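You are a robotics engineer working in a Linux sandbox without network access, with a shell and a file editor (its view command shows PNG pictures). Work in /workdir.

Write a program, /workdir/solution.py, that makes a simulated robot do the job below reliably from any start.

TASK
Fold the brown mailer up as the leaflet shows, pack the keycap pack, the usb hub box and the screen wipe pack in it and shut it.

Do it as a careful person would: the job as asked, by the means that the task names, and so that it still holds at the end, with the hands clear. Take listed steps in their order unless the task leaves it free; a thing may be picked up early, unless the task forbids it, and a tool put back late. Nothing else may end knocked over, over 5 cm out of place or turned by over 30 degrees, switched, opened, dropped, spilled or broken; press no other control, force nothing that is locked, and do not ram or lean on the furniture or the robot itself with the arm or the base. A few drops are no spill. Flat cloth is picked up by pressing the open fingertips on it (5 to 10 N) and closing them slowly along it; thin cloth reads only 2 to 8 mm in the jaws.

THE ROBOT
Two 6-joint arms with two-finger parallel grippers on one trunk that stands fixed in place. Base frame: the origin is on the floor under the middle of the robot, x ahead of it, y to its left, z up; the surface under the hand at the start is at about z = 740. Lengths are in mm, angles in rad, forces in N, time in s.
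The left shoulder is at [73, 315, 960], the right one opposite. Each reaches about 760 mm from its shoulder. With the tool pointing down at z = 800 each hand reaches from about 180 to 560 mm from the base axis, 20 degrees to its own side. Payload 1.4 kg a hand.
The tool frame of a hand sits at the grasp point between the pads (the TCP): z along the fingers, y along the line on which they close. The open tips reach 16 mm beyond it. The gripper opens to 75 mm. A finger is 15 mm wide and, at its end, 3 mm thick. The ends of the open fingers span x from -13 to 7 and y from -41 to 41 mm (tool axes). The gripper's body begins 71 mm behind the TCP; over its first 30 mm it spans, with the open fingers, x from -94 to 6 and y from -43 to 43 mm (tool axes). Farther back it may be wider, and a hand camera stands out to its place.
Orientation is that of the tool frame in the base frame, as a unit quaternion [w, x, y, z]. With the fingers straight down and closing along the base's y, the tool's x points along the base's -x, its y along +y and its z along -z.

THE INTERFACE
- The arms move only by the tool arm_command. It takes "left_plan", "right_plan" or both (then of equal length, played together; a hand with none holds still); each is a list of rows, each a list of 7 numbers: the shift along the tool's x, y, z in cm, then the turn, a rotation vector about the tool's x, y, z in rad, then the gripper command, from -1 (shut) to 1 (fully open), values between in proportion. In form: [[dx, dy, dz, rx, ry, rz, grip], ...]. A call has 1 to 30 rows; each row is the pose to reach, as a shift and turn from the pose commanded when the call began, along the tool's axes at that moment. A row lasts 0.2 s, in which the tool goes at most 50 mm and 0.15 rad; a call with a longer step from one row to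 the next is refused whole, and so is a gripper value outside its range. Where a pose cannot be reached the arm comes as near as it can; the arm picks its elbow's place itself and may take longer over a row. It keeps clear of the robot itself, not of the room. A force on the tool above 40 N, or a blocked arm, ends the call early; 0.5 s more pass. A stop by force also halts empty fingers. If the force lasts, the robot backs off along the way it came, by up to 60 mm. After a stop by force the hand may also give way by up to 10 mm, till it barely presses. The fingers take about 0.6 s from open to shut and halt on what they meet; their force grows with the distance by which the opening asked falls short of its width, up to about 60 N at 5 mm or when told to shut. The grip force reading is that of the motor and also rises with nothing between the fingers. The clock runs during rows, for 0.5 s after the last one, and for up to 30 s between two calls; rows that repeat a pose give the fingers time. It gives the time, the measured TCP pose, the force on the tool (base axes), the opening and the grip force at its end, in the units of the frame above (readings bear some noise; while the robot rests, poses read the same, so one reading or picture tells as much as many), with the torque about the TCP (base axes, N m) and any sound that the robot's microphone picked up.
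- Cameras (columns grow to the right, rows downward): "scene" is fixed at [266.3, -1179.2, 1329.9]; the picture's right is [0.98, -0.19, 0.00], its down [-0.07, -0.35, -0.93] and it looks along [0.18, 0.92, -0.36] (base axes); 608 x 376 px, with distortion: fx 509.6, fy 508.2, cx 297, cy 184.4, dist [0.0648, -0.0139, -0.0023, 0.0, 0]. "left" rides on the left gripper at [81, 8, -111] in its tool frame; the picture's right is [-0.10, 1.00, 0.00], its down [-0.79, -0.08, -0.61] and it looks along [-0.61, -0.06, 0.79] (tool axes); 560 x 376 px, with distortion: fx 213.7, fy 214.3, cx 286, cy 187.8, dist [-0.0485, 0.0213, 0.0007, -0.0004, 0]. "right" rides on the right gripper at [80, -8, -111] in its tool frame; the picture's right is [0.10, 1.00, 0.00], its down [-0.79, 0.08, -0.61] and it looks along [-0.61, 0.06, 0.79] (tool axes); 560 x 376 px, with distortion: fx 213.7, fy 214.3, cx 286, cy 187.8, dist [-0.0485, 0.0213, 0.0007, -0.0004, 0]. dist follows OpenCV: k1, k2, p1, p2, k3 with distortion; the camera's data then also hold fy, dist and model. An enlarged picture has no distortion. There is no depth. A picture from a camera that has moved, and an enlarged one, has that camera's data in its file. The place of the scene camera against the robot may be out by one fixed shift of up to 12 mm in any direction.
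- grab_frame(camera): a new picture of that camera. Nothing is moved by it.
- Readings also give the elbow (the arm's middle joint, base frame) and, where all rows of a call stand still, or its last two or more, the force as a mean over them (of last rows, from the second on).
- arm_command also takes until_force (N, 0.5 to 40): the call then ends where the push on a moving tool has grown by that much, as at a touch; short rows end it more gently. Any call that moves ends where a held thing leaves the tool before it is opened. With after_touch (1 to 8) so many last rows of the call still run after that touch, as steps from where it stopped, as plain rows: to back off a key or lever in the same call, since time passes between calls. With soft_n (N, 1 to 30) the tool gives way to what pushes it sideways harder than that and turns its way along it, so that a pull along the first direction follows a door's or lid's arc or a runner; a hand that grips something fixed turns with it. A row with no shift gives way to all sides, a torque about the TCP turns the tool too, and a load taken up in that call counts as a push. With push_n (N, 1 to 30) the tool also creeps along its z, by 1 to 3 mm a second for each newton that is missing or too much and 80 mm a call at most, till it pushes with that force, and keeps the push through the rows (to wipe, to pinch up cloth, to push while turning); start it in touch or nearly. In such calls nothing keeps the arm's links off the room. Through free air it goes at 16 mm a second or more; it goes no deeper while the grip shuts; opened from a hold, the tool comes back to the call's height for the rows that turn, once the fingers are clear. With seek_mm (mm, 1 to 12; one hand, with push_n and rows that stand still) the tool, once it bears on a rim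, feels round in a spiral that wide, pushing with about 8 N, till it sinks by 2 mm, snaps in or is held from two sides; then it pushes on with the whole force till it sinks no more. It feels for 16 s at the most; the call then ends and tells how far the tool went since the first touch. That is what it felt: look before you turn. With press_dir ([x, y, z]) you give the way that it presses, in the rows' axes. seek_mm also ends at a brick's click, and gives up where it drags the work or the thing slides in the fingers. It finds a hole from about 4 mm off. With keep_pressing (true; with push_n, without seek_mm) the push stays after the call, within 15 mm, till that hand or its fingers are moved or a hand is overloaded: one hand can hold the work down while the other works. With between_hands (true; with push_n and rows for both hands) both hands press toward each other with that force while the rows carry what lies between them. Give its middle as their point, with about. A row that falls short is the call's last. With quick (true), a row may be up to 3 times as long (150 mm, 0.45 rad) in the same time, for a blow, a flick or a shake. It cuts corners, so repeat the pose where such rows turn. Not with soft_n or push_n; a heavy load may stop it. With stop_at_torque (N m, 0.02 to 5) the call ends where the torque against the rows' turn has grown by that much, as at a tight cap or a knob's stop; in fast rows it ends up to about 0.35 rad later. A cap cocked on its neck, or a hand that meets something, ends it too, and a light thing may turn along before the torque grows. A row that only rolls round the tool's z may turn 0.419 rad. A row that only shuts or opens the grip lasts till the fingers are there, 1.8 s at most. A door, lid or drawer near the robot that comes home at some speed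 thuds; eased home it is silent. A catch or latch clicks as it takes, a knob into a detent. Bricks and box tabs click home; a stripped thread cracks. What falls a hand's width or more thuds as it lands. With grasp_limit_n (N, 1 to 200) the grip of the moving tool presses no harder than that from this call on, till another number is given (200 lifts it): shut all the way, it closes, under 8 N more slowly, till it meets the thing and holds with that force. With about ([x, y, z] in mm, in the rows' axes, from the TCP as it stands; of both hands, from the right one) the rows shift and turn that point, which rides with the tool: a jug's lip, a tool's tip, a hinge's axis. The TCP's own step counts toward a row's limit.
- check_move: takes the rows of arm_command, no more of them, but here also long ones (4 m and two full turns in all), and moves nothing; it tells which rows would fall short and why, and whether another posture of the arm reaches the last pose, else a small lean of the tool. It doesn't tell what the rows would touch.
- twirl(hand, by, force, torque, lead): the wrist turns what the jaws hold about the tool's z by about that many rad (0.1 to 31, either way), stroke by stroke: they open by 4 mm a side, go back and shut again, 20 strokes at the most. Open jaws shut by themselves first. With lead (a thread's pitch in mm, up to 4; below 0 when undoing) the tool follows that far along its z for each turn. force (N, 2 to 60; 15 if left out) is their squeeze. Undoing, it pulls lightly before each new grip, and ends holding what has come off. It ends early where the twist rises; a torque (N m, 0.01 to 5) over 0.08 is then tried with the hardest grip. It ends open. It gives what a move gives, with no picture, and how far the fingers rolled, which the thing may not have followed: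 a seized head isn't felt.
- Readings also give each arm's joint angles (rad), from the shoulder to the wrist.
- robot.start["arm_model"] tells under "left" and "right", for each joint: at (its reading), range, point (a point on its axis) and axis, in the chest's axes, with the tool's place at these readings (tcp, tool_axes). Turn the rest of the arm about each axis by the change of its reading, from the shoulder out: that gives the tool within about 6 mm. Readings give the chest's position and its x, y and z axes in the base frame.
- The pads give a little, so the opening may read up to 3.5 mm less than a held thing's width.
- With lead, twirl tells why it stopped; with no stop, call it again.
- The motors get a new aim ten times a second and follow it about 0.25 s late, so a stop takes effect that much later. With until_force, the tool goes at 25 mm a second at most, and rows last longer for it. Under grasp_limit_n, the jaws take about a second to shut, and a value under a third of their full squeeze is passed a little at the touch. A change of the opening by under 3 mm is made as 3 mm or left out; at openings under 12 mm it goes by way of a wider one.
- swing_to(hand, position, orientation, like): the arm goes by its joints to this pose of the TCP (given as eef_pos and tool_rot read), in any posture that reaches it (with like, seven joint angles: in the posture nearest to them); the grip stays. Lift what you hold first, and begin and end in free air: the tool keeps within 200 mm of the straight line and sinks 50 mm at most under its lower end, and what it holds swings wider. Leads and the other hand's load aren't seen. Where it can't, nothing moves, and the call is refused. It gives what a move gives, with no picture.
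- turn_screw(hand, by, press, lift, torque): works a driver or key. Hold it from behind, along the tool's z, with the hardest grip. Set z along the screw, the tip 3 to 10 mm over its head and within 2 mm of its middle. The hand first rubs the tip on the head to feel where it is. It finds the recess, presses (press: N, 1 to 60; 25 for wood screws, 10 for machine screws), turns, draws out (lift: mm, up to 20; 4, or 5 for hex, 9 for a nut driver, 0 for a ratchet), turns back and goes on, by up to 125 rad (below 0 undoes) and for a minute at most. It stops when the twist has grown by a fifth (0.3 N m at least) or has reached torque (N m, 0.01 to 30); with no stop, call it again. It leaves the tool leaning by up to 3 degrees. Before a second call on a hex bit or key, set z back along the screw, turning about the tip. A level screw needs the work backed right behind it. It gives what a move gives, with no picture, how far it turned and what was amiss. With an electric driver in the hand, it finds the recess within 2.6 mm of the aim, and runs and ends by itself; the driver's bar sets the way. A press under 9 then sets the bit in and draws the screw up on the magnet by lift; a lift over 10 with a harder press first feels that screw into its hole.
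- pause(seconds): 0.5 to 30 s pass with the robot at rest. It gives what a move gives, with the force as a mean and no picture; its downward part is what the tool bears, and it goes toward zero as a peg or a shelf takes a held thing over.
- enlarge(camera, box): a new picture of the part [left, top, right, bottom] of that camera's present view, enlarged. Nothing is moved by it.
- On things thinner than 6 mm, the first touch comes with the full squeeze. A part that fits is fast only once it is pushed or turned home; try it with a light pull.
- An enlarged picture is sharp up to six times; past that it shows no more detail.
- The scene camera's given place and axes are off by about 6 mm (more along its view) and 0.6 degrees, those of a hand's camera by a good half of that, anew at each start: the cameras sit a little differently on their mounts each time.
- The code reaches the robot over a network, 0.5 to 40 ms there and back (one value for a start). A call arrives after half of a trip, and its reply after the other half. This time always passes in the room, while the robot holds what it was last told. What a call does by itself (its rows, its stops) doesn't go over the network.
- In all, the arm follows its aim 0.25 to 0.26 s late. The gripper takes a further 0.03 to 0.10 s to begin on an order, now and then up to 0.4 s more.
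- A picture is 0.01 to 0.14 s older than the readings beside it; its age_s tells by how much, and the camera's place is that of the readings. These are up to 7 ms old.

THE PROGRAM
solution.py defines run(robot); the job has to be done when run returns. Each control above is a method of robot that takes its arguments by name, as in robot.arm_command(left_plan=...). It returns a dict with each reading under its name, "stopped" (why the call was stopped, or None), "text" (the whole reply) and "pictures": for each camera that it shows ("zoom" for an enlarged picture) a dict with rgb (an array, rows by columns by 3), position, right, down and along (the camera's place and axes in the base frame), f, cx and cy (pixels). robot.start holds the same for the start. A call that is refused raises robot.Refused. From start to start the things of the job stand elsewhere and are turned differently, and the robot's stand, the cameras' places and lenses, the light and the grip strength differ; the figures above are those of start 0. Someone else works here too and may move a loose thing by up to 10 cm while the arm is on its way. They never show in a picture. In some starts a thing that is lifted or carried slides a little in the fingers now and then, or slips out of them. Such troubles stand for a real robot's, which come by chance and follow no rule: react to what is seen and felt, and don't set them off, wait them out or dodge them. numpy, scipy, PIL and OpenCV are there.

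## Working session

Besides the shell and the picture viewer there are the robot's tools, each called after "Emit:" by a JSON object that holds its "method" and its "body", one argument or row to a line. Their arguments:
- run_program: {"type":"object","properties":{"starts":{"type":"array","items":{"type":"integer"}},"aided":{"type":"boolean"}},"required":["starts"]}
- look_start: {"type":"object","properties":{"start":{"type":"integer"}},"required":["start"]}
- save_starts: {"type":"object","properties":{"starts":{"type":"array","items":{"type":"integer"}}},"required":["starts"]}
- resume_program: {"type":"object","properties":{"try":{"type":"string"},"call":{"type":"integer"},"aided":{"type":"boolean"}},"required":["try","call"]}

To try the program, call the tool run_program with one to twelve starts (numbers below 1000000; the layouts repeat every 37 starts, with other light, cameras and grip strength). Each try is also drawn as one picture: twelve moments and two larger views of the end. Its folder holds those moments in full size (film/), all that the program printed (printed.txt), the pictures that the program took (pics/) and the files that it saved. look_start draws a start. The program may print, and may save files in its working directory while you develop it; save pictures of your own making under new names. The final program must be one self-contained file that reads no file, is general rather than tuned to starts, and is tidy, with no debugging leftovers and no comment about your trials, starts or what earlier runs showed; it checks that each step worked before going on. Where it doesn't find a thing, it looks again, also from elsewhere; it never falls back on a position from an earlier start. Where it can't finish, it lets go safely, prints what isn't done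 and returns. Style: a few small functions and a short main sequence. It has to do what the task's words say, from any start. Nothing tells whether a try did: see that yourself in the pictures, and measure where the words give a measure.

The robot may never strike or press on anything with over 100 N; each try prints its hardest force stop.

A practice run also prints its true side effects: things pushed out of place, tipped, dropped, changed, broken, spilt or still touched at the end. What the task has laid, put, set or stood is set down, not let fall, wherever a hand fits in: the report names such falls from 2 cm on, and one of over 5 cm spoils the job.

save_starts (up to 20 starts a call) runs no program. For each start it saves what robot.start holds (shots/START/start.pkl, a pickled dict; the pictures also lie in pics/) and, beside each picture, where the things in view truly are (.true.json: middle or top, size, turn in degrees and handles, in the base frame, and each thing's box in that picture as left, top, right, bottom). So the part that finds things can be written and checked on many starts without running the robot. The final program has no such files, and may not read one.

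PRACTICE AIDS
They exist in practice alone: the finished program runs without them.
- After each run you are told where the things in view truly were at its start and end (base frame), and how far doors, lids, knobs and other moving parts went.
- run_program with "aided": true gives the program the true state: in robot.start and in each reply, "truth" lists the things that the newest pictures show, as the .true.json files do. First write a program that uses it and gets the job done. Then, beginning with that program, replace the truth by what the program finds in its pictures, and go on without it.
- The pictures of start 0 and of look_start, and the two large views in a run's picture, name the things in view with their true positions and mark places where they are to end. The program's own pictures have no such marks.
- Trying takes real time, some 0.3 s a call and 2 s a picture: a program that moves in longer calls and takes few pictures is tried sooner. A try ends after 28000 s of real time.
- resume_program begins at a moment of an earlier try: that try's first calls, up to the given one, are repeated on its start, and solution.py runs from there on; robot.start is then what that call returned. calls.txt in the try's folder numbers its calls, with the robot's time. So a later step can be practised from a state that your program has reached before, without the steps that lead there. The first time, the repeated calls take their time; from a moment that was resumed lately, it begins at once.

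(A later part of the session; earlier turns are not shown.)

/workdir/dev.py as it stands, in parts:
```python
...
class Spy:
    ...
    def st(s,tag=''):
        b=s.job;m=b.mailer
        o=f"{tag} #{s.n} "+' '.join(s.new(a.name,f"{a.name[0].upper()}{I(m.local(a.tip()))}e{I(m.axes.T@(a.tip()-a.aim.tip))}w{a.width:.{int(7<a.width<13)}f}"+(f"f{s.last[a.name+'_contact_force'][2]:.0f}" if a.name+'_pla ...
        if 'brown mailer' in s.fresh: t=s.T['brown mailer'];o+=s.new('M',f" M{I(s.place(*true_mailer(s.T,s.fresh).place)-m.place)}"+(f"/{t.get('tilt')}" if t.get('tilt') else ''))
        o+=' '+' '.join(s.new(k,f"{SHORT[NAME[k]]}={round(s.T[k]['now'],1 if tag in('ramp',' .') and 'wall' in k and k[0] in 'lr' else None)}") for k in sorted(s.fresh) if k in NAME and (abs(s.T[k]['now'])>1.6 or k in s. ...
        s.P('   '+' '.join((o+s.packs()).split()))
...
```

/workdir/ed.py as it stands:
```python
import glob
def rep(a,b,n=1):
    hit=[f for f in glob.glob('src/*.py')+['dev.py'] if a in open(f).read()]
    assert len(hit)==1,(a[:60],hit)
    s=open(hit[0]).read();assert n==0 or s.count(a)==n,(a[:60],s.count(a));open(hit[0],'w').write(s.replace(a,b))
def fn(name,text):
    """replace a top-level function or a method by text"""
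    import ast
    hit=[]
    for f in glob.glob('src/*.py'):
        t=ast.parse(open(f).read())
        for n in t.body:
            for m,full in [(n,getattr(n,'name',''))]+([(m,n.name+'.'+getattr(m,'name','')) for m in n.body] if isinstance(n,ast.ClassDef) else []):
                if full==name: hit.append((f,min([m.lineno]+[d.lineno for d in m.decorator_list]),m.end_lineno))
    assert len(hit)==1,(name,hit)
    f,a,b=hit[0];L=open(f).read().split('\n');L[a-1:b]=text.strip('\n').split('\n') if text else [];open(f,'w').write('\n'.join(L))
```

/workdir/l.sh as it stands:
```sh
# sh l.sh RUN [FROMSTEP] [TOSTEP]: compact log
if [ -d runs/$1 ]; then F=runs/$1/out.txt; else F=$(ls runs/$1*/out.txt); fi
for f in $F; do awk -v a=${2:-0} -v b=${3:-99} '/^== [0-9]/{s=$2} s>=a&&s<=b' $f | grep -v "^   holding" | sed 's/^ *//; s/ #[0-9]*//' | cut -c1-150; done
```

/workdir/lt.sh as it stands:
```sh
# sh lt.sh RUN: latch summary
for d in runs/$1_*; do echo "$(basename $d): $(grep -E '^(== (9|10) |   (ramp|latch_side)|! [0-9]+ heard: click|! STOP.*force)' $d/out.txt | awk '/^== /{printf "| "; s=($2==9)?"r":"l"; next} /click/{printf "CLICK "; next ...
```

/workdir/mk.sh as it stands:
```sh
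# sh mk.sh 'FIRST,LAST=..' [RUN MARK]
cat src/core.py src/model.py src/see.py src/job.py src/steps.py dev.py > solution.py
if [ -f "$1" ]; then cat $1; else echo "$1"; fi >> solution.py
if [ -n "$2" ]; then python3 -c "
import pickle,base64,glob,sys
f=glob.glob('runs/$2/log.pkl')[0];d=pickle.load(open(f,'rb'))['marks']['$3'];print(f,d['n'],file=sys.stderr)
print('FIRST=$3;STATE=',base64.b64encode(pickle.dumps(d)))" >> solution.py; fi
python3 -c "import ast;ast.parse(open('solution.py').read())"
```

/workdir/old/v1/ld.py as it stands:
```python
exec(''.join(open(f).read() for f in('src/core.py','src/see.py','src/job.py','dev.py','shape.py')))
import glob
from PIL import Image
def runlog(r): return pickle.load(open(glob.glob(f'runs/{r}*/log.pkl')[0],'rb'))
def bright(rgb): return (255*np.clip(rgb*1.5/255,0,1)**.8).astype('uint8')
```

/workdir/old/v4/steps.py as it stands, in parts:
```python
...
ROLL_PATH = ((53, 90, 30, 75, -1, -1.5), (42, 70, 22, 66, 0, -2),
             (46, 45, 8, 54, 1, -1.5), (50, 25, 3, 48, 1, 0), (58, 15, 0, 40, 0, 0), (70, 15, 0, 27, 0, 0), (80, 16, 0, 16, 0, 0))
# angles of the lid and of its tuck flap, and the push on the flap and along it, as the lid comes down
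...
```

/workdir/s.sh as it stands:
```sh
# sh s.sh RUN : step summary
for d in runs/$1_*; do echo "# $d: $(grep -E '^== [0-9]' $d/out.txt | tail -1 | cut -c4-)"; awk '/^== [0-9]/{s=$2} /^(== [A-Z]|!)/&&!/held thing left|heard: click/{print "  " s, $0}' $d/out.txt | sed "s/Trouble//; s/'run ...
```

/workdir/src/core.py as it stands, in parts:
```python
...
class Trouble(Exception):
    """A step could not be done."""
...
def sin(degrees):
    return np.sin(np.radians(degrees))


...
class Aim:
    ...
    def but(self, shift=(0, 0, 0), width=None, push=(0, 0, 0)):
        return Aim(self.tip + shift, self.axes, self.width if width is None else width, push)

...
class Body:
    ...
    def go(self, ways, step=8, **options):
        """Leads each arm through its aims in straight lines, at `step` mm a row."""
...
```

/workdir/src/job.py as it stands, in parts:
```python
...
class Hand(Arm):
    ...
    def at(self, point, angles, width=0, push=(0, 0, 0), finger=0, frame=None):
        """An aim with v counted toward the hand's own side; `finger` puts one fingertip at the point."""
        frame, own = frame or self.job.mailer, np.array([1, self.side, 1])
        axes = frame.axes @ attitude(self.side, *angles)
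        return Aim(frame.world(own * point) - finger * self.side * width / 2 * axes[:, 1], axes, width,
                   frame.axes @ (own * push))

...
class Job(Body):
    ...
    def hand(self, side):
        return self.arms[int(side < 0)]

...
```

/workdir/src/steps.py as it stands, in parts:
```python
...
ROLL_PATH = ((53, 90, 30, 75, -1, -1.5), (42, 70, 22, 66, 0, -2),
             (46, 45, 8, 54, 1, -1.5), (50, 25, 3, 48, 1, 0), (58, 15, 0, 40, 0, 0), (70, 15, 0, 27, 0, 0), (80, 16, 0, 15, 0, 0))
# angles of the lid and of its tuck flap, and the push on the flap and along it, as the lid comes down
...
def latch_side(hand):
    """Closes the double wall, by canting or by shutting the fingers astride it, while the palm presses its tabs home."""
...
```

Emit:
{"method": "resume_program", "body": {
  "try": "086_start7",
  "call": 268,
  "aided": true
}}

```text
start 7: the program ran to its end; ended at 679 s after 67 calls; force stops 0; side effects: parcel front is still touched; parcel right side is still touched; parcel right inner is still touched; parcel right roll is still touched; picture: runs/092_start7/film.png
truly, at the start (base frame, mm): brown mailer middle [435.0, 86.0, 741.0], turned -71.0 degrees; keycap pack middle [426.0, 543.0, 749.0], turned 11.0 degrees; brown mailer inside top [439.0, 87.0, 743.0], turned -71.0 degrees; usb hub box middle [528.0, 454.0, 749.0], turned 16.0 degrees; screen wipe pack middle [348.0, -188.0, 748.0], turned 2.0 degrees; brown mailer front wall middle [353.0, 57.0, 741.0], turned to 0.0 degrees (shut 90.0, open 0.0); brown mailer right front ear middle [391.0, -51.0, 741.0], turned to -0.0 degrees (shut 90.0, open 0.0); brown mailer left front ear middle [316.0, 166.0, 741.0], turned to -0.0 degrees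 (shut 90.0, open 0.0); brown mailer right outer wall middle [476.0, -32.0, 741.0], turned to -0.0 degrees (shut 90.0, open 0.0); brown mailer right wall top middle [488.0, -65.0, 741.0], turned to 0.0 degrees (shut 90.0, open 0.0); brown mailer left outer wall middle [395.0, 204.0, 741.0], turned to -0.0 degrees (shut 90.0, open 0.0); brown mailer right inner wall middle [499.0, -97.0, 741.0], turned to 0.0 degrees (shut 90.0, open 0.0); brown mailer left wall top middle [383.0, 237.0, 741.0], turned to 0.0 degrees (shut 90.0, open 0.0); brown mailer back wall middle [519.0, 115.0, 741.0], turned to -0.0 degrees (shut 90.0, open 0.0); brown mailer left inner wall middle [372.0, 270.0, 741.0], turned to 0.0 degrees (shut 90.0, open 0.0); brown mailer right back ear middle [555.0, 6.0, 741.0], turned to 0.0 degrees (shut 90.0, open 0.0)
truly, at the end (base frame, mm): brown mailer middle [387.0, -10.0, 742.0], turned -88.0 degrees; keycap pack middle [426.0, 543.0, 749.0], turned 11.0 degrees; brown mailer inside top [391.0, -10.0, 743.0], turned -88.0 degrees; usb hub box middle [528.0, 454.0, 749.0], turned 16.0 degrees; screen wipe pack middle [357.0, -369.0, 748.0], turned 0.0 degrees; brown mailer right inner wall middle [389.0, -96.0, 776.0], turned to 106.9 degrees (shut 90.0, open 0.0); brown mailer right outer wall middle [390.0, -104.0, 773.0], turned to 89.7 degrees (shut 90.0, open 0.0); brown mailer right back ear middle [425.0, -99.0, 775.0], turned to 89.5 degrees (shut 90.0, open 0.0); brown mailer right wall top middle [390.0, -101.0, 806.0], turned to 69.7 degrees (shut 90.0, open 0.0); brown mailer right front ear middle [359.0, -101.0, 771.0], turned to 89.5 degrees (shut 90.0, open 0.0); brown mailer left front ear middle [353.0, 81.0, 771.0], turned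 to 85.5 degrees (shut 90.0, open 0.0); brown mailer front wall middle [331.0, -12.0, 773.0], turned to 91.3 degrees (shut 90.0, open 0.0); brown mailer left back ear middle [419.0, 83.0, 775.0], turned to 85.4 degrees (shut 90.0, open 0.0); brown mailer left outer wall middle [383.0, 115.0, 742.0], turned to 0.4 degrees (shut 90.0, open 0.0); brown mailer back wall middle [447.0, -8.0, 773.0], turned to 82.5 degrees (shut 90.0, open 0.0); brown mailer right lid wing middle [463.0, -113.0, 859.0], turned to -1.3 degrees (shut 90.0, open 0.0)
truly, parts that move: brown mailer front wall turns from 90 (shut) to 0 (open) degrees: 0 at the start, 0 to 91.5 on the way, 91.3 at the end; brown mailer right front ear turns from 90 (shut) to 0 (open) degrees: -0 at the start, -0 to 90 on the way, 89.5 at the end; brown mailer left front ear turns from 90 (shut) to 0 (open) degrees: -0 at the start, -0 to 85.6 on the way, 85.5 at the end; brown mailer right outer wall turns from 90 (shut) to 0 (open) degrees: -0 at the start, -0 to 90.4 on the way, 89.7 at the end; brown mailer right wall top turns from 90 (shut) to 0 (open) degrees: 0 at the start, -0.3 to 70.6 on the way, 69.7 at the end; brown mailer left outer wall turns from 90 (shut) to 0 (open) degrees: -0 at the start, -0 to 0.4 on the way, 0.4 at the end; brown mailer right inner wall turns from 90 (shut) to 0 (open) degrees: 0 at the start, 0 to 112.3 on the way, 106.9 at the end; brown mailer left wall top turns from 90 (shut) to 0 (open) degrees: 0 at the start, 0 to 0 on the way, 0 at the end
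```

```bash
cd /workdir && sh s.sh 092; sh lt.sh 092; sh mk.sh "LAST=10;TRIES=1" 086_start27 9
```

```text
# runs/092_start7: 9 roll the side walls in call 268 t=517
 1   9 FAIL (the tabs did not click) [run:1495, fold_side:1204, latch_side:1185]
092_start7: | 67/175.0 68/180.0 70/176.7 70/176.6 69/180.1 70/180.0 70/176.9 70/174.5 70/180.0 69/180.0 70/176.6 69/173.7 69/180.0 70/180.0 68/172.5 69/173.5 69/180.0 68/179.9 70/176.6 runs/086_start27/log.pkl 308
```

Emit:
{"method": "resume_program", "body": {
  "try": "086_start27",
  "call": 308,
  "aided": true
}}

```text
start 27: the program ran to its end; ended at 743 s after 66 calls; force stops 0; side effects: parcel front is still touched; parcel right side is still touched; parcel right inner is still touched; parcel right roll is still touched; picture: runs/093_start27/film.png
truly, at the start (base frame, mm): brown mailer middle [443.0, 89.0, 741.0], turned -72.0 degrees; keycap pack middle [496.0, 443.0, 749.0], turned 73.0 degrees; brown mailer inside top [447.0, 90.0, 743.0], turned -72.0 degrees; usb hub box middle [599.0, 349.0, 749.0], turned 87.0 degrees; screen wipe pack middle [429.0, -260.0, 748.0], turned 69.0 degrees; brown mailer right front ear middle [395.0, -47.0, 741.0], turned to -0.0 degrees (shut 90.0, open 0.0); brown mailer front wall middle [360.0, 63.0, 741.0], turned to 0.0 degrees (shut 90.0, open 0.0); brown mailer right outer wall middle [481.0, -30.0, 741.0], turned to -0.0 degrees (shut 90.0, open 0.0); brown mailer right wall top middle [492.0, -63.0, 741.0], turned to 0.0 degrees (shut 90.0, open 0.0); brown mailer left front ear middle [326.0, 173.0, 741.0], turned to -0.0 degrees (shut 90.0, open 0.0); brown mailer right inner wall middle [502.0, -96.0, 741.0], turned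 to 0.0 degrees (shut 90.0, open 0.0); brown mailer left outer wall middle [405.0, 208.0, 741.0], turned to -0.0 degrees (shut 90.0, open 0.0); brown mailer right back ear middle [561.0, 6.0, 741.0], turned to 0.0 degrees (shut 90.0, open 0.0); brown mailer back wall middle [527.0, 116.0, 741.0], turned to -0.0 degrees (shut 90.0, open 0.0); brown mailer left inner wall middle [385.0, 274.0, 741.0], turned to 0.0 degrees (shut 90.0, open 0.0); brown mailer left wall top middle [395.0, 242.0, 741.0], turned to 0.0 degrees (shut 90.0, open 0.0)
truly, at the end (base frame, mm): brown mailer middle [410.0, -27.0, 742.0], turned -87.0 degrees; brown mailer inside top [414.0, -27.0, 743.0], turned -87.0 degrees; screen wipe pack middle [503.0, -319.0, 748.0], turned 12.0 degrees; brown mailer right outer wall middle [414.0, -121.0, 773.0], turned to 89.5 degrees (shut 90.0, open 0.0); brown mailer right inner wall middle [414.0, -110.0, 776.0], turned to 104.2 degrees (shut 90.0, open 0.0); brown mailer right back ear middle [450.0, -116.0, 775.0], turned to 89.4 degrees (shut 90.0, open 0.0); brown mailer right wall top middle [414.0, -118.0, 806.0], turned to 68.4 degrees (shut 90.0, open 0.0); brown mailer right front ear middle [383.0, -118.0, 771.0], turned to 89.5 degrees (shut 90.0, open 0.0); brown mailer left front ear middle [375.0, 63.0, 771.0], turned to 86.7 degrees (shut 90.0, open 0.0); brown mailer front wall middle [354.0, -30.0, 773.0], turned to 91.1 degrees (shut 90.0, open 0.0); brown mailer left back ear middle [442.0, 66.0, 774.0], turned to 86.1 degrees (shut 90.0, open 0.0); brown mailer left outer wall middle [405.0, 98.0, 742.0], turned to 0.2 degrees (shut 90.0, open 0.0); brown mailer back wall middle [471.0, -24.0, 773.0], turned to 82.9 degrees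 (shut 90.0, open 0.0); brown mailer right lid wing middle [488.0, -129.0, 859.0], turned to -0.4 degrees (shut 90.0, open 0.0); brown mailer left wall top middle [403.0, 133.0, 742.0], turned to 0.1 degrees (shut 90.0, open 0.0); brown mailer lid middle [483.0, -24.0, 858.0], turned to -2.0 degrees (shut 90.0, open 0.0)
truly, parts that move: brown mailer right front ear turns from 90 (shut) to 0 (open) degrees: -0 at the start, -11.1 to 145.9 on the way, 89.5 at the end; brown mailer front wall turns from 90 (shut) to 0 (open) degrees: 0 at the start, 0 to 140.3 on the way, 91.1 at the end; brown mailer right outer wall turns from 90 (shut) to 0 (open) degrees: -0 at the start, -0 to 90.4 on the way, 89.5 at the end; brown mailer right wall top turns from 90 (shut) to 0 (open) degrees: 0 at the start, -0.4 to 69.6 on the way, 68.4 at the end; brown mailer left front ear turns from 90 (shut) to 0 (open) degrees: -0 at the start, -11.1 to 146.7 on the way, 86.7 at the end; brown mailer right inner wall turns from 90 (shut) to 0 (open) degrees: 0 at the start, 0 to 113.5 on the way, 104.2 at the end; brown mailer left outer wall turns from 90 (shut) to 0 (open) degrees: -0 at the start, -0 to 3.2 on the way, 0.2 at the end; brown mailer right back ear turns from 90 (shut) to 0 (open) degrees: 0 at the start, -14.7 to 144.8 on the way, 89.4 at the end
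```

```bash
cd /workdir && sh s.sh 093; sh lt.sh 093
```

```text
# runs/093_start27: 9 roll the side walls in call 308 t=581
 1   9 FAIL (the tabs did not click) [run:1495, fold_side:1204, latch_side:1185]
093_start27: | 66/173.0 69/180.0 68/173.0 69/173.8 70/180.1 70/180.0 65/173.7 67/173.9 70/180.1 66/179.9 70/177.5 70/174.0 69/180.0 69/180.0 68/173.4 70/174.2 70/180.0 68/180.0 68/172.4 
```

```bash
cd /workdir; ls runs/093_start27 runs/093_start27/film runs/093_start27/pics | head -50; python3 - <<'E'
import cv2,numpy as np
a=cv2.imread('/workdir/runs/093_start27/film.png');b=cv2.imread('/workdir/runs/092_start7/film.png')
print(a.shape)
cv2.imwrite('/workdir/v/m.png',np.vstack([a[600:],b[600:]]))
E
```

```text
runs/093_start27:
calls.txt
film
film.png
log.pkl
out.txt
pics
printed.txt
solution.py

runs/093_start27/film:
00_0s.png
01_24s.png
02_58s.png
03_84s.png
04_121s.png
05_152s.png
06_219s.png
07_277s.png
08_395s.png
09_512s.png
10_673s.png
11_743s.png

runs/093_start27/pics:
358_left.json
358_left.png
367_right.json
367_right.png
378_right.json
378_right.png
391_right.json
391_right.png
425_zoom.json
425_zoom.png
(1000, 1280, 3)
```

View /workdir/v/m.png

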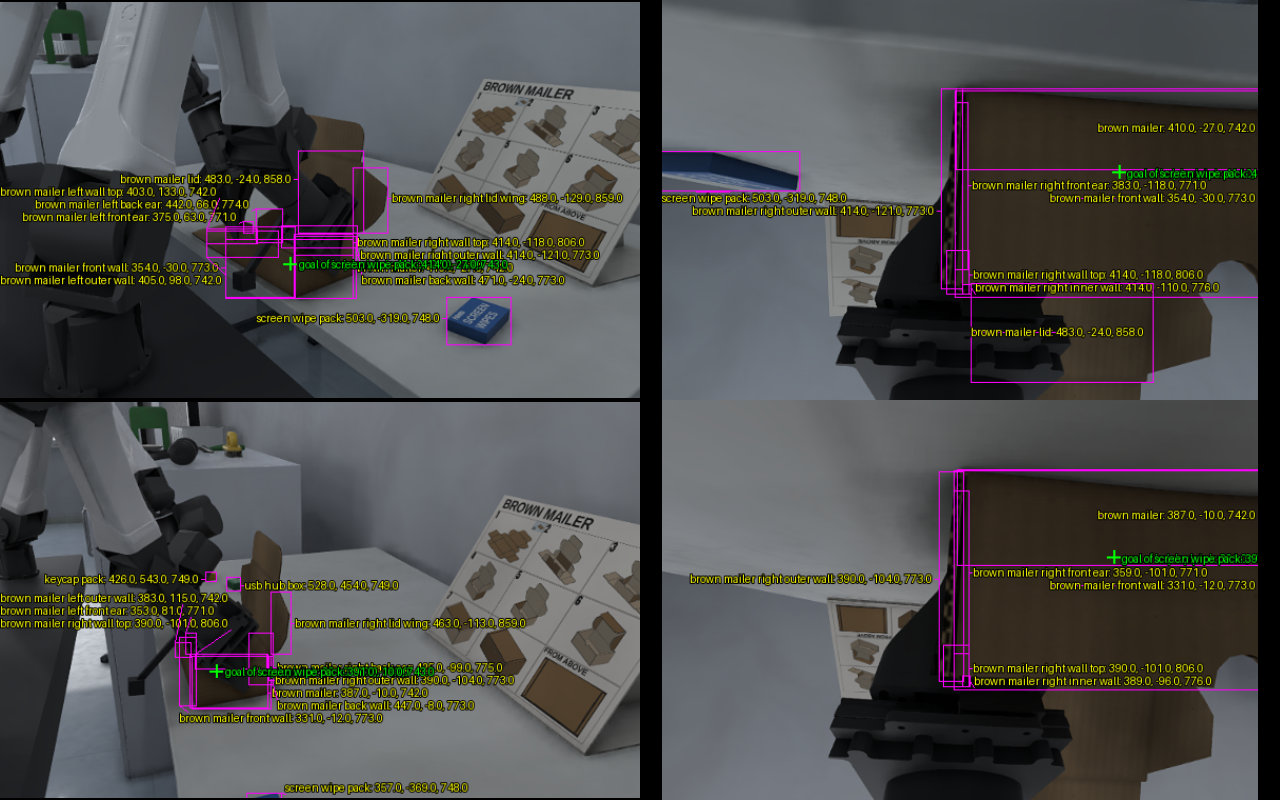

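```bash
cd /workdir && sh l.sh 093 9 9 | sed -n '/^roll_side/,$p' | cut -c1-120 | head -14; python3 - <<'E'
import cv2,numpy as np,pickle
d=pickle.load(open('/workdir/runs/086_start27/log.pkl','rb'))
ims=[]
for e in d['log']:
    if e['cam'] in('left','right') and e['n'] in range(300,345): ims.append((e['n'],e['cam'],cv2.imdecode(e['pic']['rgb'],1)[...,::-1]))
print([(n,c) for n,c,_ in ims])
e=d['log'][0];a=cv2.imdecode(e['pic']['rgb'],1)[...,::-1]
g=lambda a:np.uint8(255*(a/255.)**.5)
cv2.imwrite('/workdir/v/m.png',np.hstack([cv2.resize(g(x[130:,130:440]),None,fx=2.2,fy=2.2,interpolation=cv2.INTER_CUBIC) for x in (a,ims[2][2])]))
E
```

```text
roll_side R[0 -119 82]e[-2 -7 -3]w75 rbe=90 rfe=90 ro=90 rt=15
roll_side L[-54 53 40]e[-2 -1 -3]w2 R[15 -90 18]e[4 -2 2]w12.9 M[2 1 1] B=83 ri=108 rt=68
latch_side R[19 -88 19]e[-7 2 -3]w15 ri=107 rt=66
ramp R[20 -98 11]e[-6 -3 -4]w18f26 ri=110.6 ro=90.1 rt=69.4
! STOPPED 352 stopped in row 7 (right hand): the held thing left the tool; the commanded pose is now the measured one
ramp L[-53 54 41]e[-1 0 -2]w2f23 R[23 -89 15]e[-3 1 0]w16 M[2 1 0] rbe=89 ri=104.7 ro=89.5 rt=68.3
ramp L[-53 54 41]e[-1 0 -2]w2 R[19 -93 12]e[-7 -3 -3]w15f11 ri=104.8 rt=69.0
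ramp L[-53 54 41]e[0 0 -2]w2 R[23 -93 15]e[-3 -3 0]w9.0 rbe=90 ri=110.5 ro=90.0 rt=69.6
ramp R[22 -99 11]e[-4 -2 -4]w19f24 M[3 1 1] ro=90.4 rt=69.5
! STOPPED 357 stopped in row 9 (right hand): the held thing left the tool; the commanded pose is now the measured one
ramp L[-54 54 40]e[-1 0 -3]w2f25 R[26 -90 16]e[0 0 1]w16 M[3 0 0] ri=108.3 ro=89.7 rt=65.4
ramp L[-54 53 40]e[-1 0 -3]w2 R[21 -94 13]e[-5 -4 -2]w15f10 ri=106.7 ro=89.6 rt=67.2
ramp R[25 -94 16]e[-1 -4 1]w8.7 ri=110.6 ro=90.0 rt=69.5
ramp R[23 -99 11]e[-3 -3 -4]w18f25 ri=113.5 ro=90.4 rt=66.4
[(307, 'right'), (311, 'left'), (320, 'right'), (330, 'right'), (342, 'right')]
```

View /workdir/v/m.png

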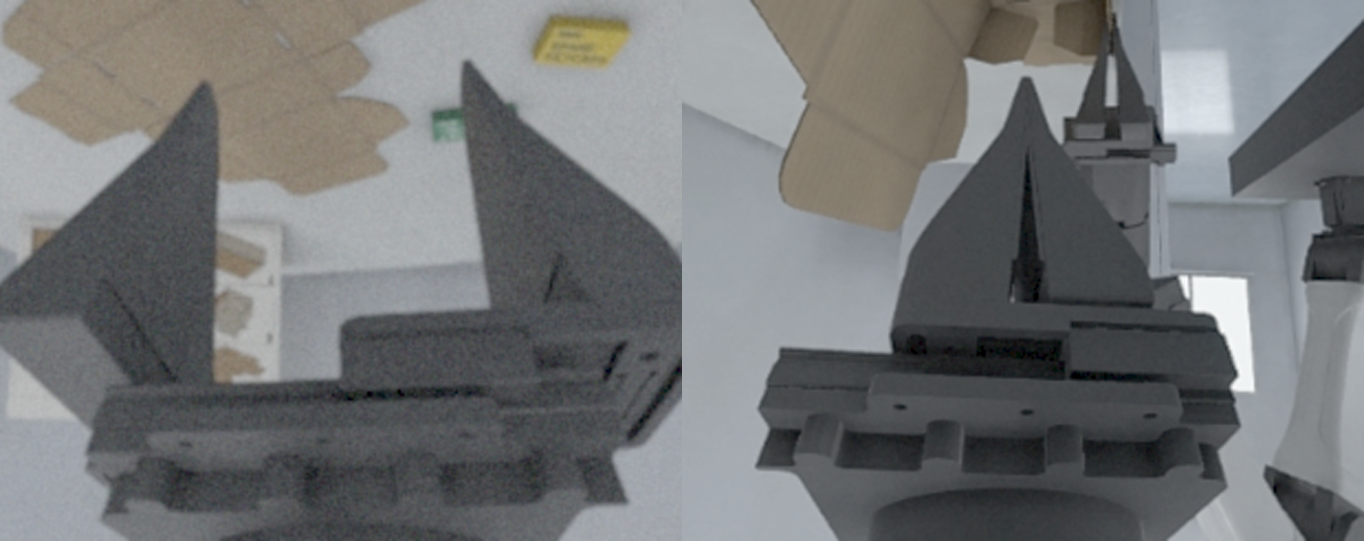

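```bash
cd /workdir; cat > e.py <<'E'
from ed import *
fn('latch_side','''def latch_side(hand):
    """Presses on the double wall with the palm while the inner finger swings it home, so that its tabs drop into their slots."""
    def astride(cant, force, z=15, width=26):
        aim = hand.at((22, 85 + (66 - z) * sin(cant), z), (0, 44, -cant), width, (0, 1, -force), -1)
        aim.twist = np.cross((0, 0, -force), 63 * aim.axes[:, 2])
        return aim

    def ramp(*stages):
        hand.go(*[astride(*each) for ends in zip(stages, stages[1:]) for each in np.linspace(*ends, 8)], step=4)
    for cant in (10, 13, 16):
        hand.go(*[astride(0, 0, 23)] * 2, step=4)
        ramp((0, 0), (0, 16))
        ramp((0, 16), (cant / 2, 16))
        ramp((cant / 2, 16), (cant, 16))
        ramp((cant, 20), (0, 20), (0, 0))
        if hand.clicked:
            return hand.go(*[hand.at(point, (0, 44, 0), 30) for point in ((20, 89, 24), (16, 85, 40), (2, 85, 85), (2, 125, 100))])
    raise Trouble("the tabs did not click")
''')
E
python3 e.py; grep -n "click" dry.py; python3 dry.py '[0]' 9 10 q | tail -5; sh mk.sh "LAST=10;TRIES=1" 086_start27 9
```

```text
31:        r=dict(text='click'*any(f.f_code.co_name=='press' for f,_ in traceback.walk_stack(sys._getframe())),stopped=None)
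start 0
  TROUBLE roll the side walls in the tabs did not click ['<module>:87', 'fold_side:295', 'latch_side:276']runs/086_start27/log.pkl 308
```

Emit:
{"method": "resume_program", "body": {
  "try": "086_start27",
  "call": 308,
  "aided": true
}}

```text
start 27: the program ran to its end; ended at 701 s after 58 calls; force stops 0; side effects: parcel front is still touched; parcel right inner is still touched; parcel right roll is still touched; picture: runs/094_start27/film.png
truly, at the start (base frame, mm): brown mailer middle [443.0, 89.0, 741.0], turned -72.0 degrees; keycap pack middle [496.0, 443.0, 749.0], turned 73.0 degrees; brown mailer inside top [447.0, 90.0, 743.0], turned -72.0 degrees; usb hub box middle [599.0, 349.0, 749.0], turned 87.0 degrees; screen wipe pack middle [429.0, -260.0, 748.0], turned 69.0 degrees; brown mailer right front ear middle [395.0, -47.0, 741.0], turned to -0.0 degrees (shut 90.0, open 0.0); brown mailer front wall middle [360.0, 63.0, 741.0], turned to 0.0 degrees (shut 90.0, open 0.0); brown mailer right outer wall middle [481.0, -30.0, 741.0], turned to -0.0 degrees (shut 90.0, open 0.0); brown mailer right wall top middle [492.0, -63.0, 741.0], turned to 0.0 degrees (shut 90.0, open 0.0); brown mailer left front ear middle [326.0, 173.0, 741.0], turned to -0.0 degrees (shut 90.0, open 0.0); brown mailer right inner wall middle [502.0, -96.0, 741.0], turned to 0.0 degrees (shut 90.0, open 0.0); brown mailer left outer wall middle [405.0, 208.0, 741.0], turned to -0.0 degrees (shut 90.0, open 0.0); brown mailer right back ear middle [561.0, 6.0, 741.0], turned to 0.0 degrees (shut 90.0, open 0.0); brown mailer back wall middle [527.0, 116.0, 741.0], turned to -0.0 degrees (shut 90.0, open 0.0); brown mailer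 left inner wall middle [385.0, 274.0, 741.0], turned to 0.0 degrees (shut 90.0, open 0.0); brown mailer left wall top middle [395.0, 242.0, 741.0], turned to 0.0 degrees (shut 90.0, open 0.0)
truly, at the end (base frame, mm): brown mailer middle [409.0, -25.0, 742.0], turned -87.0 degrees; brown mailer inside top [413.0, -25.0, 743.0], turned -87.0 degrees; screen wipe pack middle [503.0, -319.0, 748.0], turned 12.0 degrees; brown mailer right outer wall middle [413.0, -119.0, 773.0], turned to 89.1 degrees (shut 90.0, open 0.0); brown mailer right inner wall middle [412.0, -106.0, 777.0], turned to 97.8 degrees (shut 90.0, open 0.0); brown mailer right back ear middle [448.0, -113.0, 774.0], turned to 89.4 degrees (shut 90.0, open 0.0); brown mailer right front ear middle [382.0, -116.0, 771.0], turned to 89.5 degrees (shut 90.0, open 0.0); brown mailer right wall top middle [413.0, -116.0, 806.0], turned to 69.8 degrees (shut 90.0, open 0.0); brown mailer left front ear middle [373.0, 65.0, 771.0], turned to 86.7 degrees (shut 90.0, open 0.0); brown mailer front wall middle [353.0, -28.0, 773.0], turned to 91.3 degrees (shut 90.0, open 0.0); brown mailer left back ear middle [439.0, 68.0, 774.0], turned to 86.1 degrees (shut 90.0, open 0.0); brown mailer left outer wall middle [402.0, 100.0, 742.0], turned to 0.2 degrees (shut 90.0, open 0.0); brown mailer back wall middle [469.0, -22.0, 773.0], turned to 83.5 degrees (shut 90.0, open 0.0); brown mailer right lid wing middle [485.0, -127.0, 859.0], turned to -0.5 degrees (shut 90.0, open 0.0); brown mailer left wall top middle [401.0, 135.0, 742.0], turned to 0.1 degrees (shut 90.0, open 0.0); brown mailer lid middle [480.0, -21.0, 859.0], turned to -1.5 degrees (shut 90.0, open 0.0)
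truly, parts that move: brown mailer right front ear turns from 90 (shut) to 0 (open) degrees: -0 at the start, -0 to 90 on the way, 89.5 at the end; brown mailer front wall turns from 90 (shut) to 0 (open) degrees: 0 at the start, 0 to 91.8 on the way, 91.3 at the end; brown mailer right outer wall turns from 90 (shut) to 0 (open) degrees: -0 at the start, -0 to 90.4 on the way, 89.1 at the end; brown mailer right wall top turns from 90 (shut) to 0 (open) degrees: 0 at the start, -0.3 to 73.2 on the way, 69.8 at the end; brown mailer left front ear turns from 90 (shut) to 0 (open) degrees: -0 at the start, -0 to 86.7 on the way, 86.7 at the end; brown mailer right inner wall turns from 90 (shut) to 0 (open) degrees: 0 at the start, 0 to 107 on the way, 97.8 at the end; brown mailer left outer wall turns from 90 (shut) to 0 (open) degrees: -0 at the start, -0 to 0.4 on the way, 0.2 at the end; brown mailer right back ear turns from 90 (shut) to 0 (open) degrees: 0 at the start, 0 to 90.2 on the way, 89.4 at the end
```

```bash
cd /workdir && sh s.sh 094; sh lt.sh 094;  sh l.sh 094 9 10 | grep -E "^(ramp|latch)" | cut -c1-120 | head -24
```

```text
# runs/094_start27: 9 roll the side walls in call 308 t=581
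 1   9 FAIL (the tabs did not click) [run:1492, fold_side:1201, latch_side:1182]
094_start27: | 66/66.0 72/174.3 71/174.3 71/174.4 70/173.1 69/175.0 71/175.4 70/175.6 70/175.7 68/170.0 67/172.0 73/172.5 73/172.7 71/173.9 70/167.6 
latch_side R[18 -94 22]e[-4 4 -1]w26 rt=66
ramp L[-55 53 40]e[-2 1 -3]w2 R[19 -96 14]e[-3 2 -1]w26f22 rbe=89 ri=102.6 ro=89.5 rt=71.7
ramp R[18 -97 13]e[-4 5 -3]w28f18 rbe=90 ri=103.1 ro=89.6 rt=71.2
ramp L[-55 53 40]e[-2 0 -3]w2 R[19 -97 13]e[-3 10 -4]w28f17 ri=103.4 ro=89.7 rt=71.0
ramp R[22 -94 15]e[0 4 0]w26 rbe=89 ri=102.7 ro=89.5 rt=70.4
latch_side R[18 -97 21]e[-4 1 -2]w26 rbe=90 ri=106 ro=90 rt=69
ramp R[18 -98 14]e[-4 0 -1]w26f23 ri=104.7 ro=89.6 rt=70.7
ramp R[19 -99 14]e[-3 5 -3]w28f19 ri=105.7 ro=89.8 rt=69.9
ramp R[19 -98 14]e[-3 11 -4]w28f18 ri=106.0 rt=69.7
ramp R[23 -91 16]e[1 7 1]w26 M[1 -1 0] rbe=89 ri=102.2 ro=89.3 rt=67.8
latch_side R[19 -94 21]e[-3 4 -2]w26 ri=105 ro=90 rt=67
ramp L[-54 52 40]e[-2 0 -3]w2 R[20 -95 14]e[-2 3 -1]w26f23 ri=99.3 ro=89.4 rt=73.2
ramp R[20 -97 13]e[-2 8 -4]w28f18 ri=99.6 rt=73.1
ramp R[20 -96 13]e[-2 16 -5]w27f16 rbe=90 ri=102.5 ro=89.6 rt=71.4
ramp L[-54 53 40]e[-2 1 -3]w2f25 R[22 -90 15]e[0 8 0]w27 M[2 -1 0] rbe=89 ri=97.8 ro=89.1 rt=69.8
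```

```bash
cd /workdir; cat > e.py <<'E'
from ed import *
fn('latch_side','''def latch_side(hand):
    """Presses on the double wall with the palm while the fingers close it and let go, so that its tabs drop into their slots."""
    def astride(z, width, force=0):
        aim = hand.at((18, 89.8 - max(0, width - 10) / 4, z), (0, 44, 0), width, (0, 0, -force))
        aim.twist = np.cross(aim.push, 63 * aim.axes[:, 2])
        return aim

    def press():
        hand.go(*[astride(22, 15)] * 3, *[astride(15, 15, force) for force in range(0, 17, 2)], step=4)
    press()
    for force in (10, 12, 14, 16, 16):
        if not hand.clicked:
            hand.go(*[astride(15, 8, 16)] * 5, *[astride(15, 8, force)] * 2)
            hand.go(*[astride(15, 15, force)] * 5)
            press()
    if not hand.clicked:
        raise Trouble("the tabs did not click")
    press()
    hand.go(astride(15, 15, 6), astride(24, 30), astride(40, 30), astride(85, 30).but((-14, 0, 0)),
            astride(100, 30).but((-14, 40 * hand.side, 0)))
''')
rep("(70, 15, 0, 27, 0, 0), (80, 16, 0, 15, 0, 0))","(70, 15, 0, 27, 0, 0), (80, 16, 0, 16, 0, 0))")
E
python3 e.py; sed -i "s/1 if tag in('ramp',' .') and/1 if tag in('press','latch_side',' .') and/" dev.py; sed -i 's/(ramp|latch_side)/(press|latch_side)/' lt.sh; python3 dry.py '[0]' 9 10 q | tail -5; sh mk.sh "LAST=10;TRIES=1" 086_start27 9
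```

```text
start 0runs/086_start27/log.pkl 308
```

Emit:
{"method": "resume_program", "body": {
  "try": "086_start27",
  "call": 308,
  "aided": true
}}

```text
start 27: the program ran to its end; ended at 702 s after 58 calls; force stops 0; side effects: parcel front is still touched; parcel right side is still touched; parcel right inner is still touched; parcel right roll is still touched; picture: runs/095_start27/film.png
truly, at the start (base frame, mm): brown mailer middle [443.0, 89.0, 741.0], turned -72.0 degrees; keycap pack middle [496.0, 443.0, 749.0], turned 73.0 degrees; brown mailer inside top [447.0, 90.0, 743.0], turned -72.0 degrees; usb hub box middle [599.0, 349.0, 749.0], turned 87.0 degrees; screen wipe pack middle [429.0, -260.0, 748.0], turned 69.0 degrees; brown mailer right front ear middle [395.0, -47.0, 741.0], turned to -0.0 degrees (shut 90.0, open 0.0); brown mailer front wall middle [360.0, 63.0, 741.0], turned to 0.0 degrees (shut 90.0, open 0.0); brown mailer right outer wall middle [481.0, -30.0, 741.0], turned to -0.0 degrees (shut 90.0, open 0.0); brown mailer right wall top middle [492.0, -63.0, 741.0], turned to 0.0 degrees (shut 90.0, open 0.0); brown mailer left front ear middle [326.0, 173.0, 741.0], turned to -0.0 degrees (shut 90.0, open 0.0); brown mailer right inner wall middle [502.0, -96.0, 741.0], turned to 0.0 degrees (shut 90.0, open 0.0); brown mailer left outer wall middle [405.0, 208.0, 741.0], turned to -0.0 degrees (shut 90.0, open 0.0); brown mailer right back ear middle [561.0, 6.0, 741.0], turned to 0.0 degrees (shut 90.0, open 0.0); brown mailer back wall middle [527.0, 116.0, 741.0], turned to -0.0 degrees (shut 90.0, open 0.0); brown mailer left inner wall middle [385.0, 274.0, 741.0], turned to 0.0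 degrees (shut 90.0, open 0.0); brown mailer left wall top middle [395.0, 242.0, 741.0], turned to 0.0 degrees (shut 90.0, open 0.0)
truly, at the end (base frame, mm): brown mailer middle [409.0, -23.0, 741.0], turned -86.0 degrees; keycap pack middle [496.0, 443.0, 749.0], turned 73.0 degrees; brown mailer inside top [413.0, -23.0, 743.0], turned -86.0 degrees; screen wipe pack middle [503.0, -319.0, 748.0], turned 12.0 degrees; brown mailer right outer wall middle [415.0, -116.0, 773.0], turned to 89.6 degrees (shut 90.0, open 0.0); brown mailer right inner wall middle [415.0, -107.0, 776.0], turned to 103.5 degrees (shut 90.0, open 0.0); brown mailer right front ear middle [384.0, -115.0, 771.0], turned to 89.5 degrees (shut 90.0, open 0.0); brown mailer right back ear middle [450.0, -111.0, 774.0], turned to 89.4 degrees (shut 90.0, open 0.0); brown mailer right wall top middle [415.0, -113.0, 806.0], turned to 71.0 degrees (shut 90.0, open 0.0); brown mailer left front ear middle [373.0, 66.0, 771.0], turned to 86.7 degrees (shut 90.0, open 0.0); brown mailer front wall middle [354.0, -26.0, 773.0], turned to 91.3 degrees (shut 90.0, open 0.0); brown mailer left back ear middle [439.0, 71.0, 774.0], turned to 86.1 degrees (shut 90.0, open 0.0); brown mailer left outer wall middle [401.0, 102.0, 742.0], turned to 0.3 degrees (shut 90.0, open 0.0); brown mailer back wall middle [469.0, -19.0, 773.0], turned to 83.3 degrees (shut 90.0, open 0.0); brown mailer right lid wing middle [487.0, -124.0, 859.0], turned to -0.1 degrees (shut 90.0, open 0.0); brown mailer left wall top middle [399.0, 137.0, 742.0], turned to 0.1 degrees (shut 90.0, open 0.0)
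truly, parts that move: brown mailer right front ear turns from 90 (shut) to 0 (open) degrees: -0 at the start, -0 to 90 on the way, 89.5 at the end; brown mailer front wall turns from 90 (shut) to 0 (open) degrees: 0 at the start, 0 to 91.9 on the way, 91.3 at the end; brown mailer right outer wall turns from 90 (shut) to 0 (open) degrees: -0 at the start, -0 to 90.4 on the way, 89.6 at the end; brown mailer right wall top turns from 90 (shut) to 0 (open) degrees: 0 at the start, -0.3 to 71.2 on the way, 71 at the end; brown mailer left front ear turns from 90 (shut) to 0 (open) degrees: -0 at the start, -0 to 86.7 on the way, 86.7 at the end; brown mailer right inner wall turns from 90 (shut) to 0 (open) degrees: 0 at the start, 0 to 110.6 on the way, 103.5 at the end; brown mailer left outer wall turns from 90 (shut) to 0 (open) degrees: -0 at the start, -0 to 0.4 on the way, 0.3 at the end; brown mailer right back ear turns from 90 (shut) to 0 (open) degrees: 0 at the start, 0 to 90.2 on the way, 89.4 at the end
```

```bash
cd /workdir && sh s.sh 095; sh lt.sh 095;  sh l.sh 095 9 10 | grep -E "^(press|latch)" | sed -E 's/ [lr][fb]e=[0-9]*//g' | cut -c1-120 | head -24
```

```text
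# runs/095_start27: 9 roll the side walls in call 308 t=581
 1   9 FAIL (the tabs did not click) [run:1494, fold_side:1203, latch_side:1181]
095_start27: | 70/175.4 69/180.0 70/174.5 71/174.6 70/180.1 71/174.1 71/174.3 70/180.1 71/174.4 71/174.5 69/180.0 71/174.5 71/174.6 70/180.1 71/174.6 71/174.5 
press R[18 -91 15]e[0 -2 0]w14f20 ri=105.2 ro=89.6 rt=70.2
latch_side R[18 -92 15]e[0 -2 0]w8.7f15 ri=110.6 ro=90.0 rt=69.4
latch_side R[17 -89 15]e[-1 0 0]w15f13 ri=104.5 ro=89.6 rt=70.0
press R[19 -89 15]e[1 -1 0]w15f21 ri=103.7 rt=70.9
latch_side R[20 -92 15]e[2 -3 0]w9.0f16 ri=110.3 ro=89.9 rt=69.8
latch_side R[19 -89 15]e[1 0 0]w15f14 B=83 ri=103.5 ro=89.7 rt=70.6
press R[19 -89 14]e[1 -1 -1]w15f21 ri=103.1 ro=89.5 rt=71.2
latch_side R[19 -93 15]e[1 -3 0]w9.0f18 ri=110.6 ro=90.0 rt=69.5
latch_side R[19 -89 15]e[1 -1 0]w15f18 ri=103.3 ro=89.5 rt=71.1
press R[20 -89 14]e[2 -1 -1]w15f20 ri=103.6 ro=89.6 rt=70.9
latch_side R[19 -93 14]e[1 -3 -1]w8.7f22 ri=110.6 ro=90.0 rt=69.4
latch_side R[21 -90 15]e[3 -2 0]w15f18 ri=103.5 ro=89.5 rt=71.0
press R[20 -90 14]e[2 -1 -1]w15f20 ri=103.8 ro=89.6 rt=70.8
latch_side R[19 -93 15]e[1 -3 0]w9.0f20 ri=110.6 ro=90.0 rt=69.5
latch_side R[20 -90 14]e[2 -1 -1]w15f20 ri=103.7 ro=89.6 rt=70.9
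press R[19 -91 15]e[1 -2 0]w15f19 ri=103.5 rt=71.0
```

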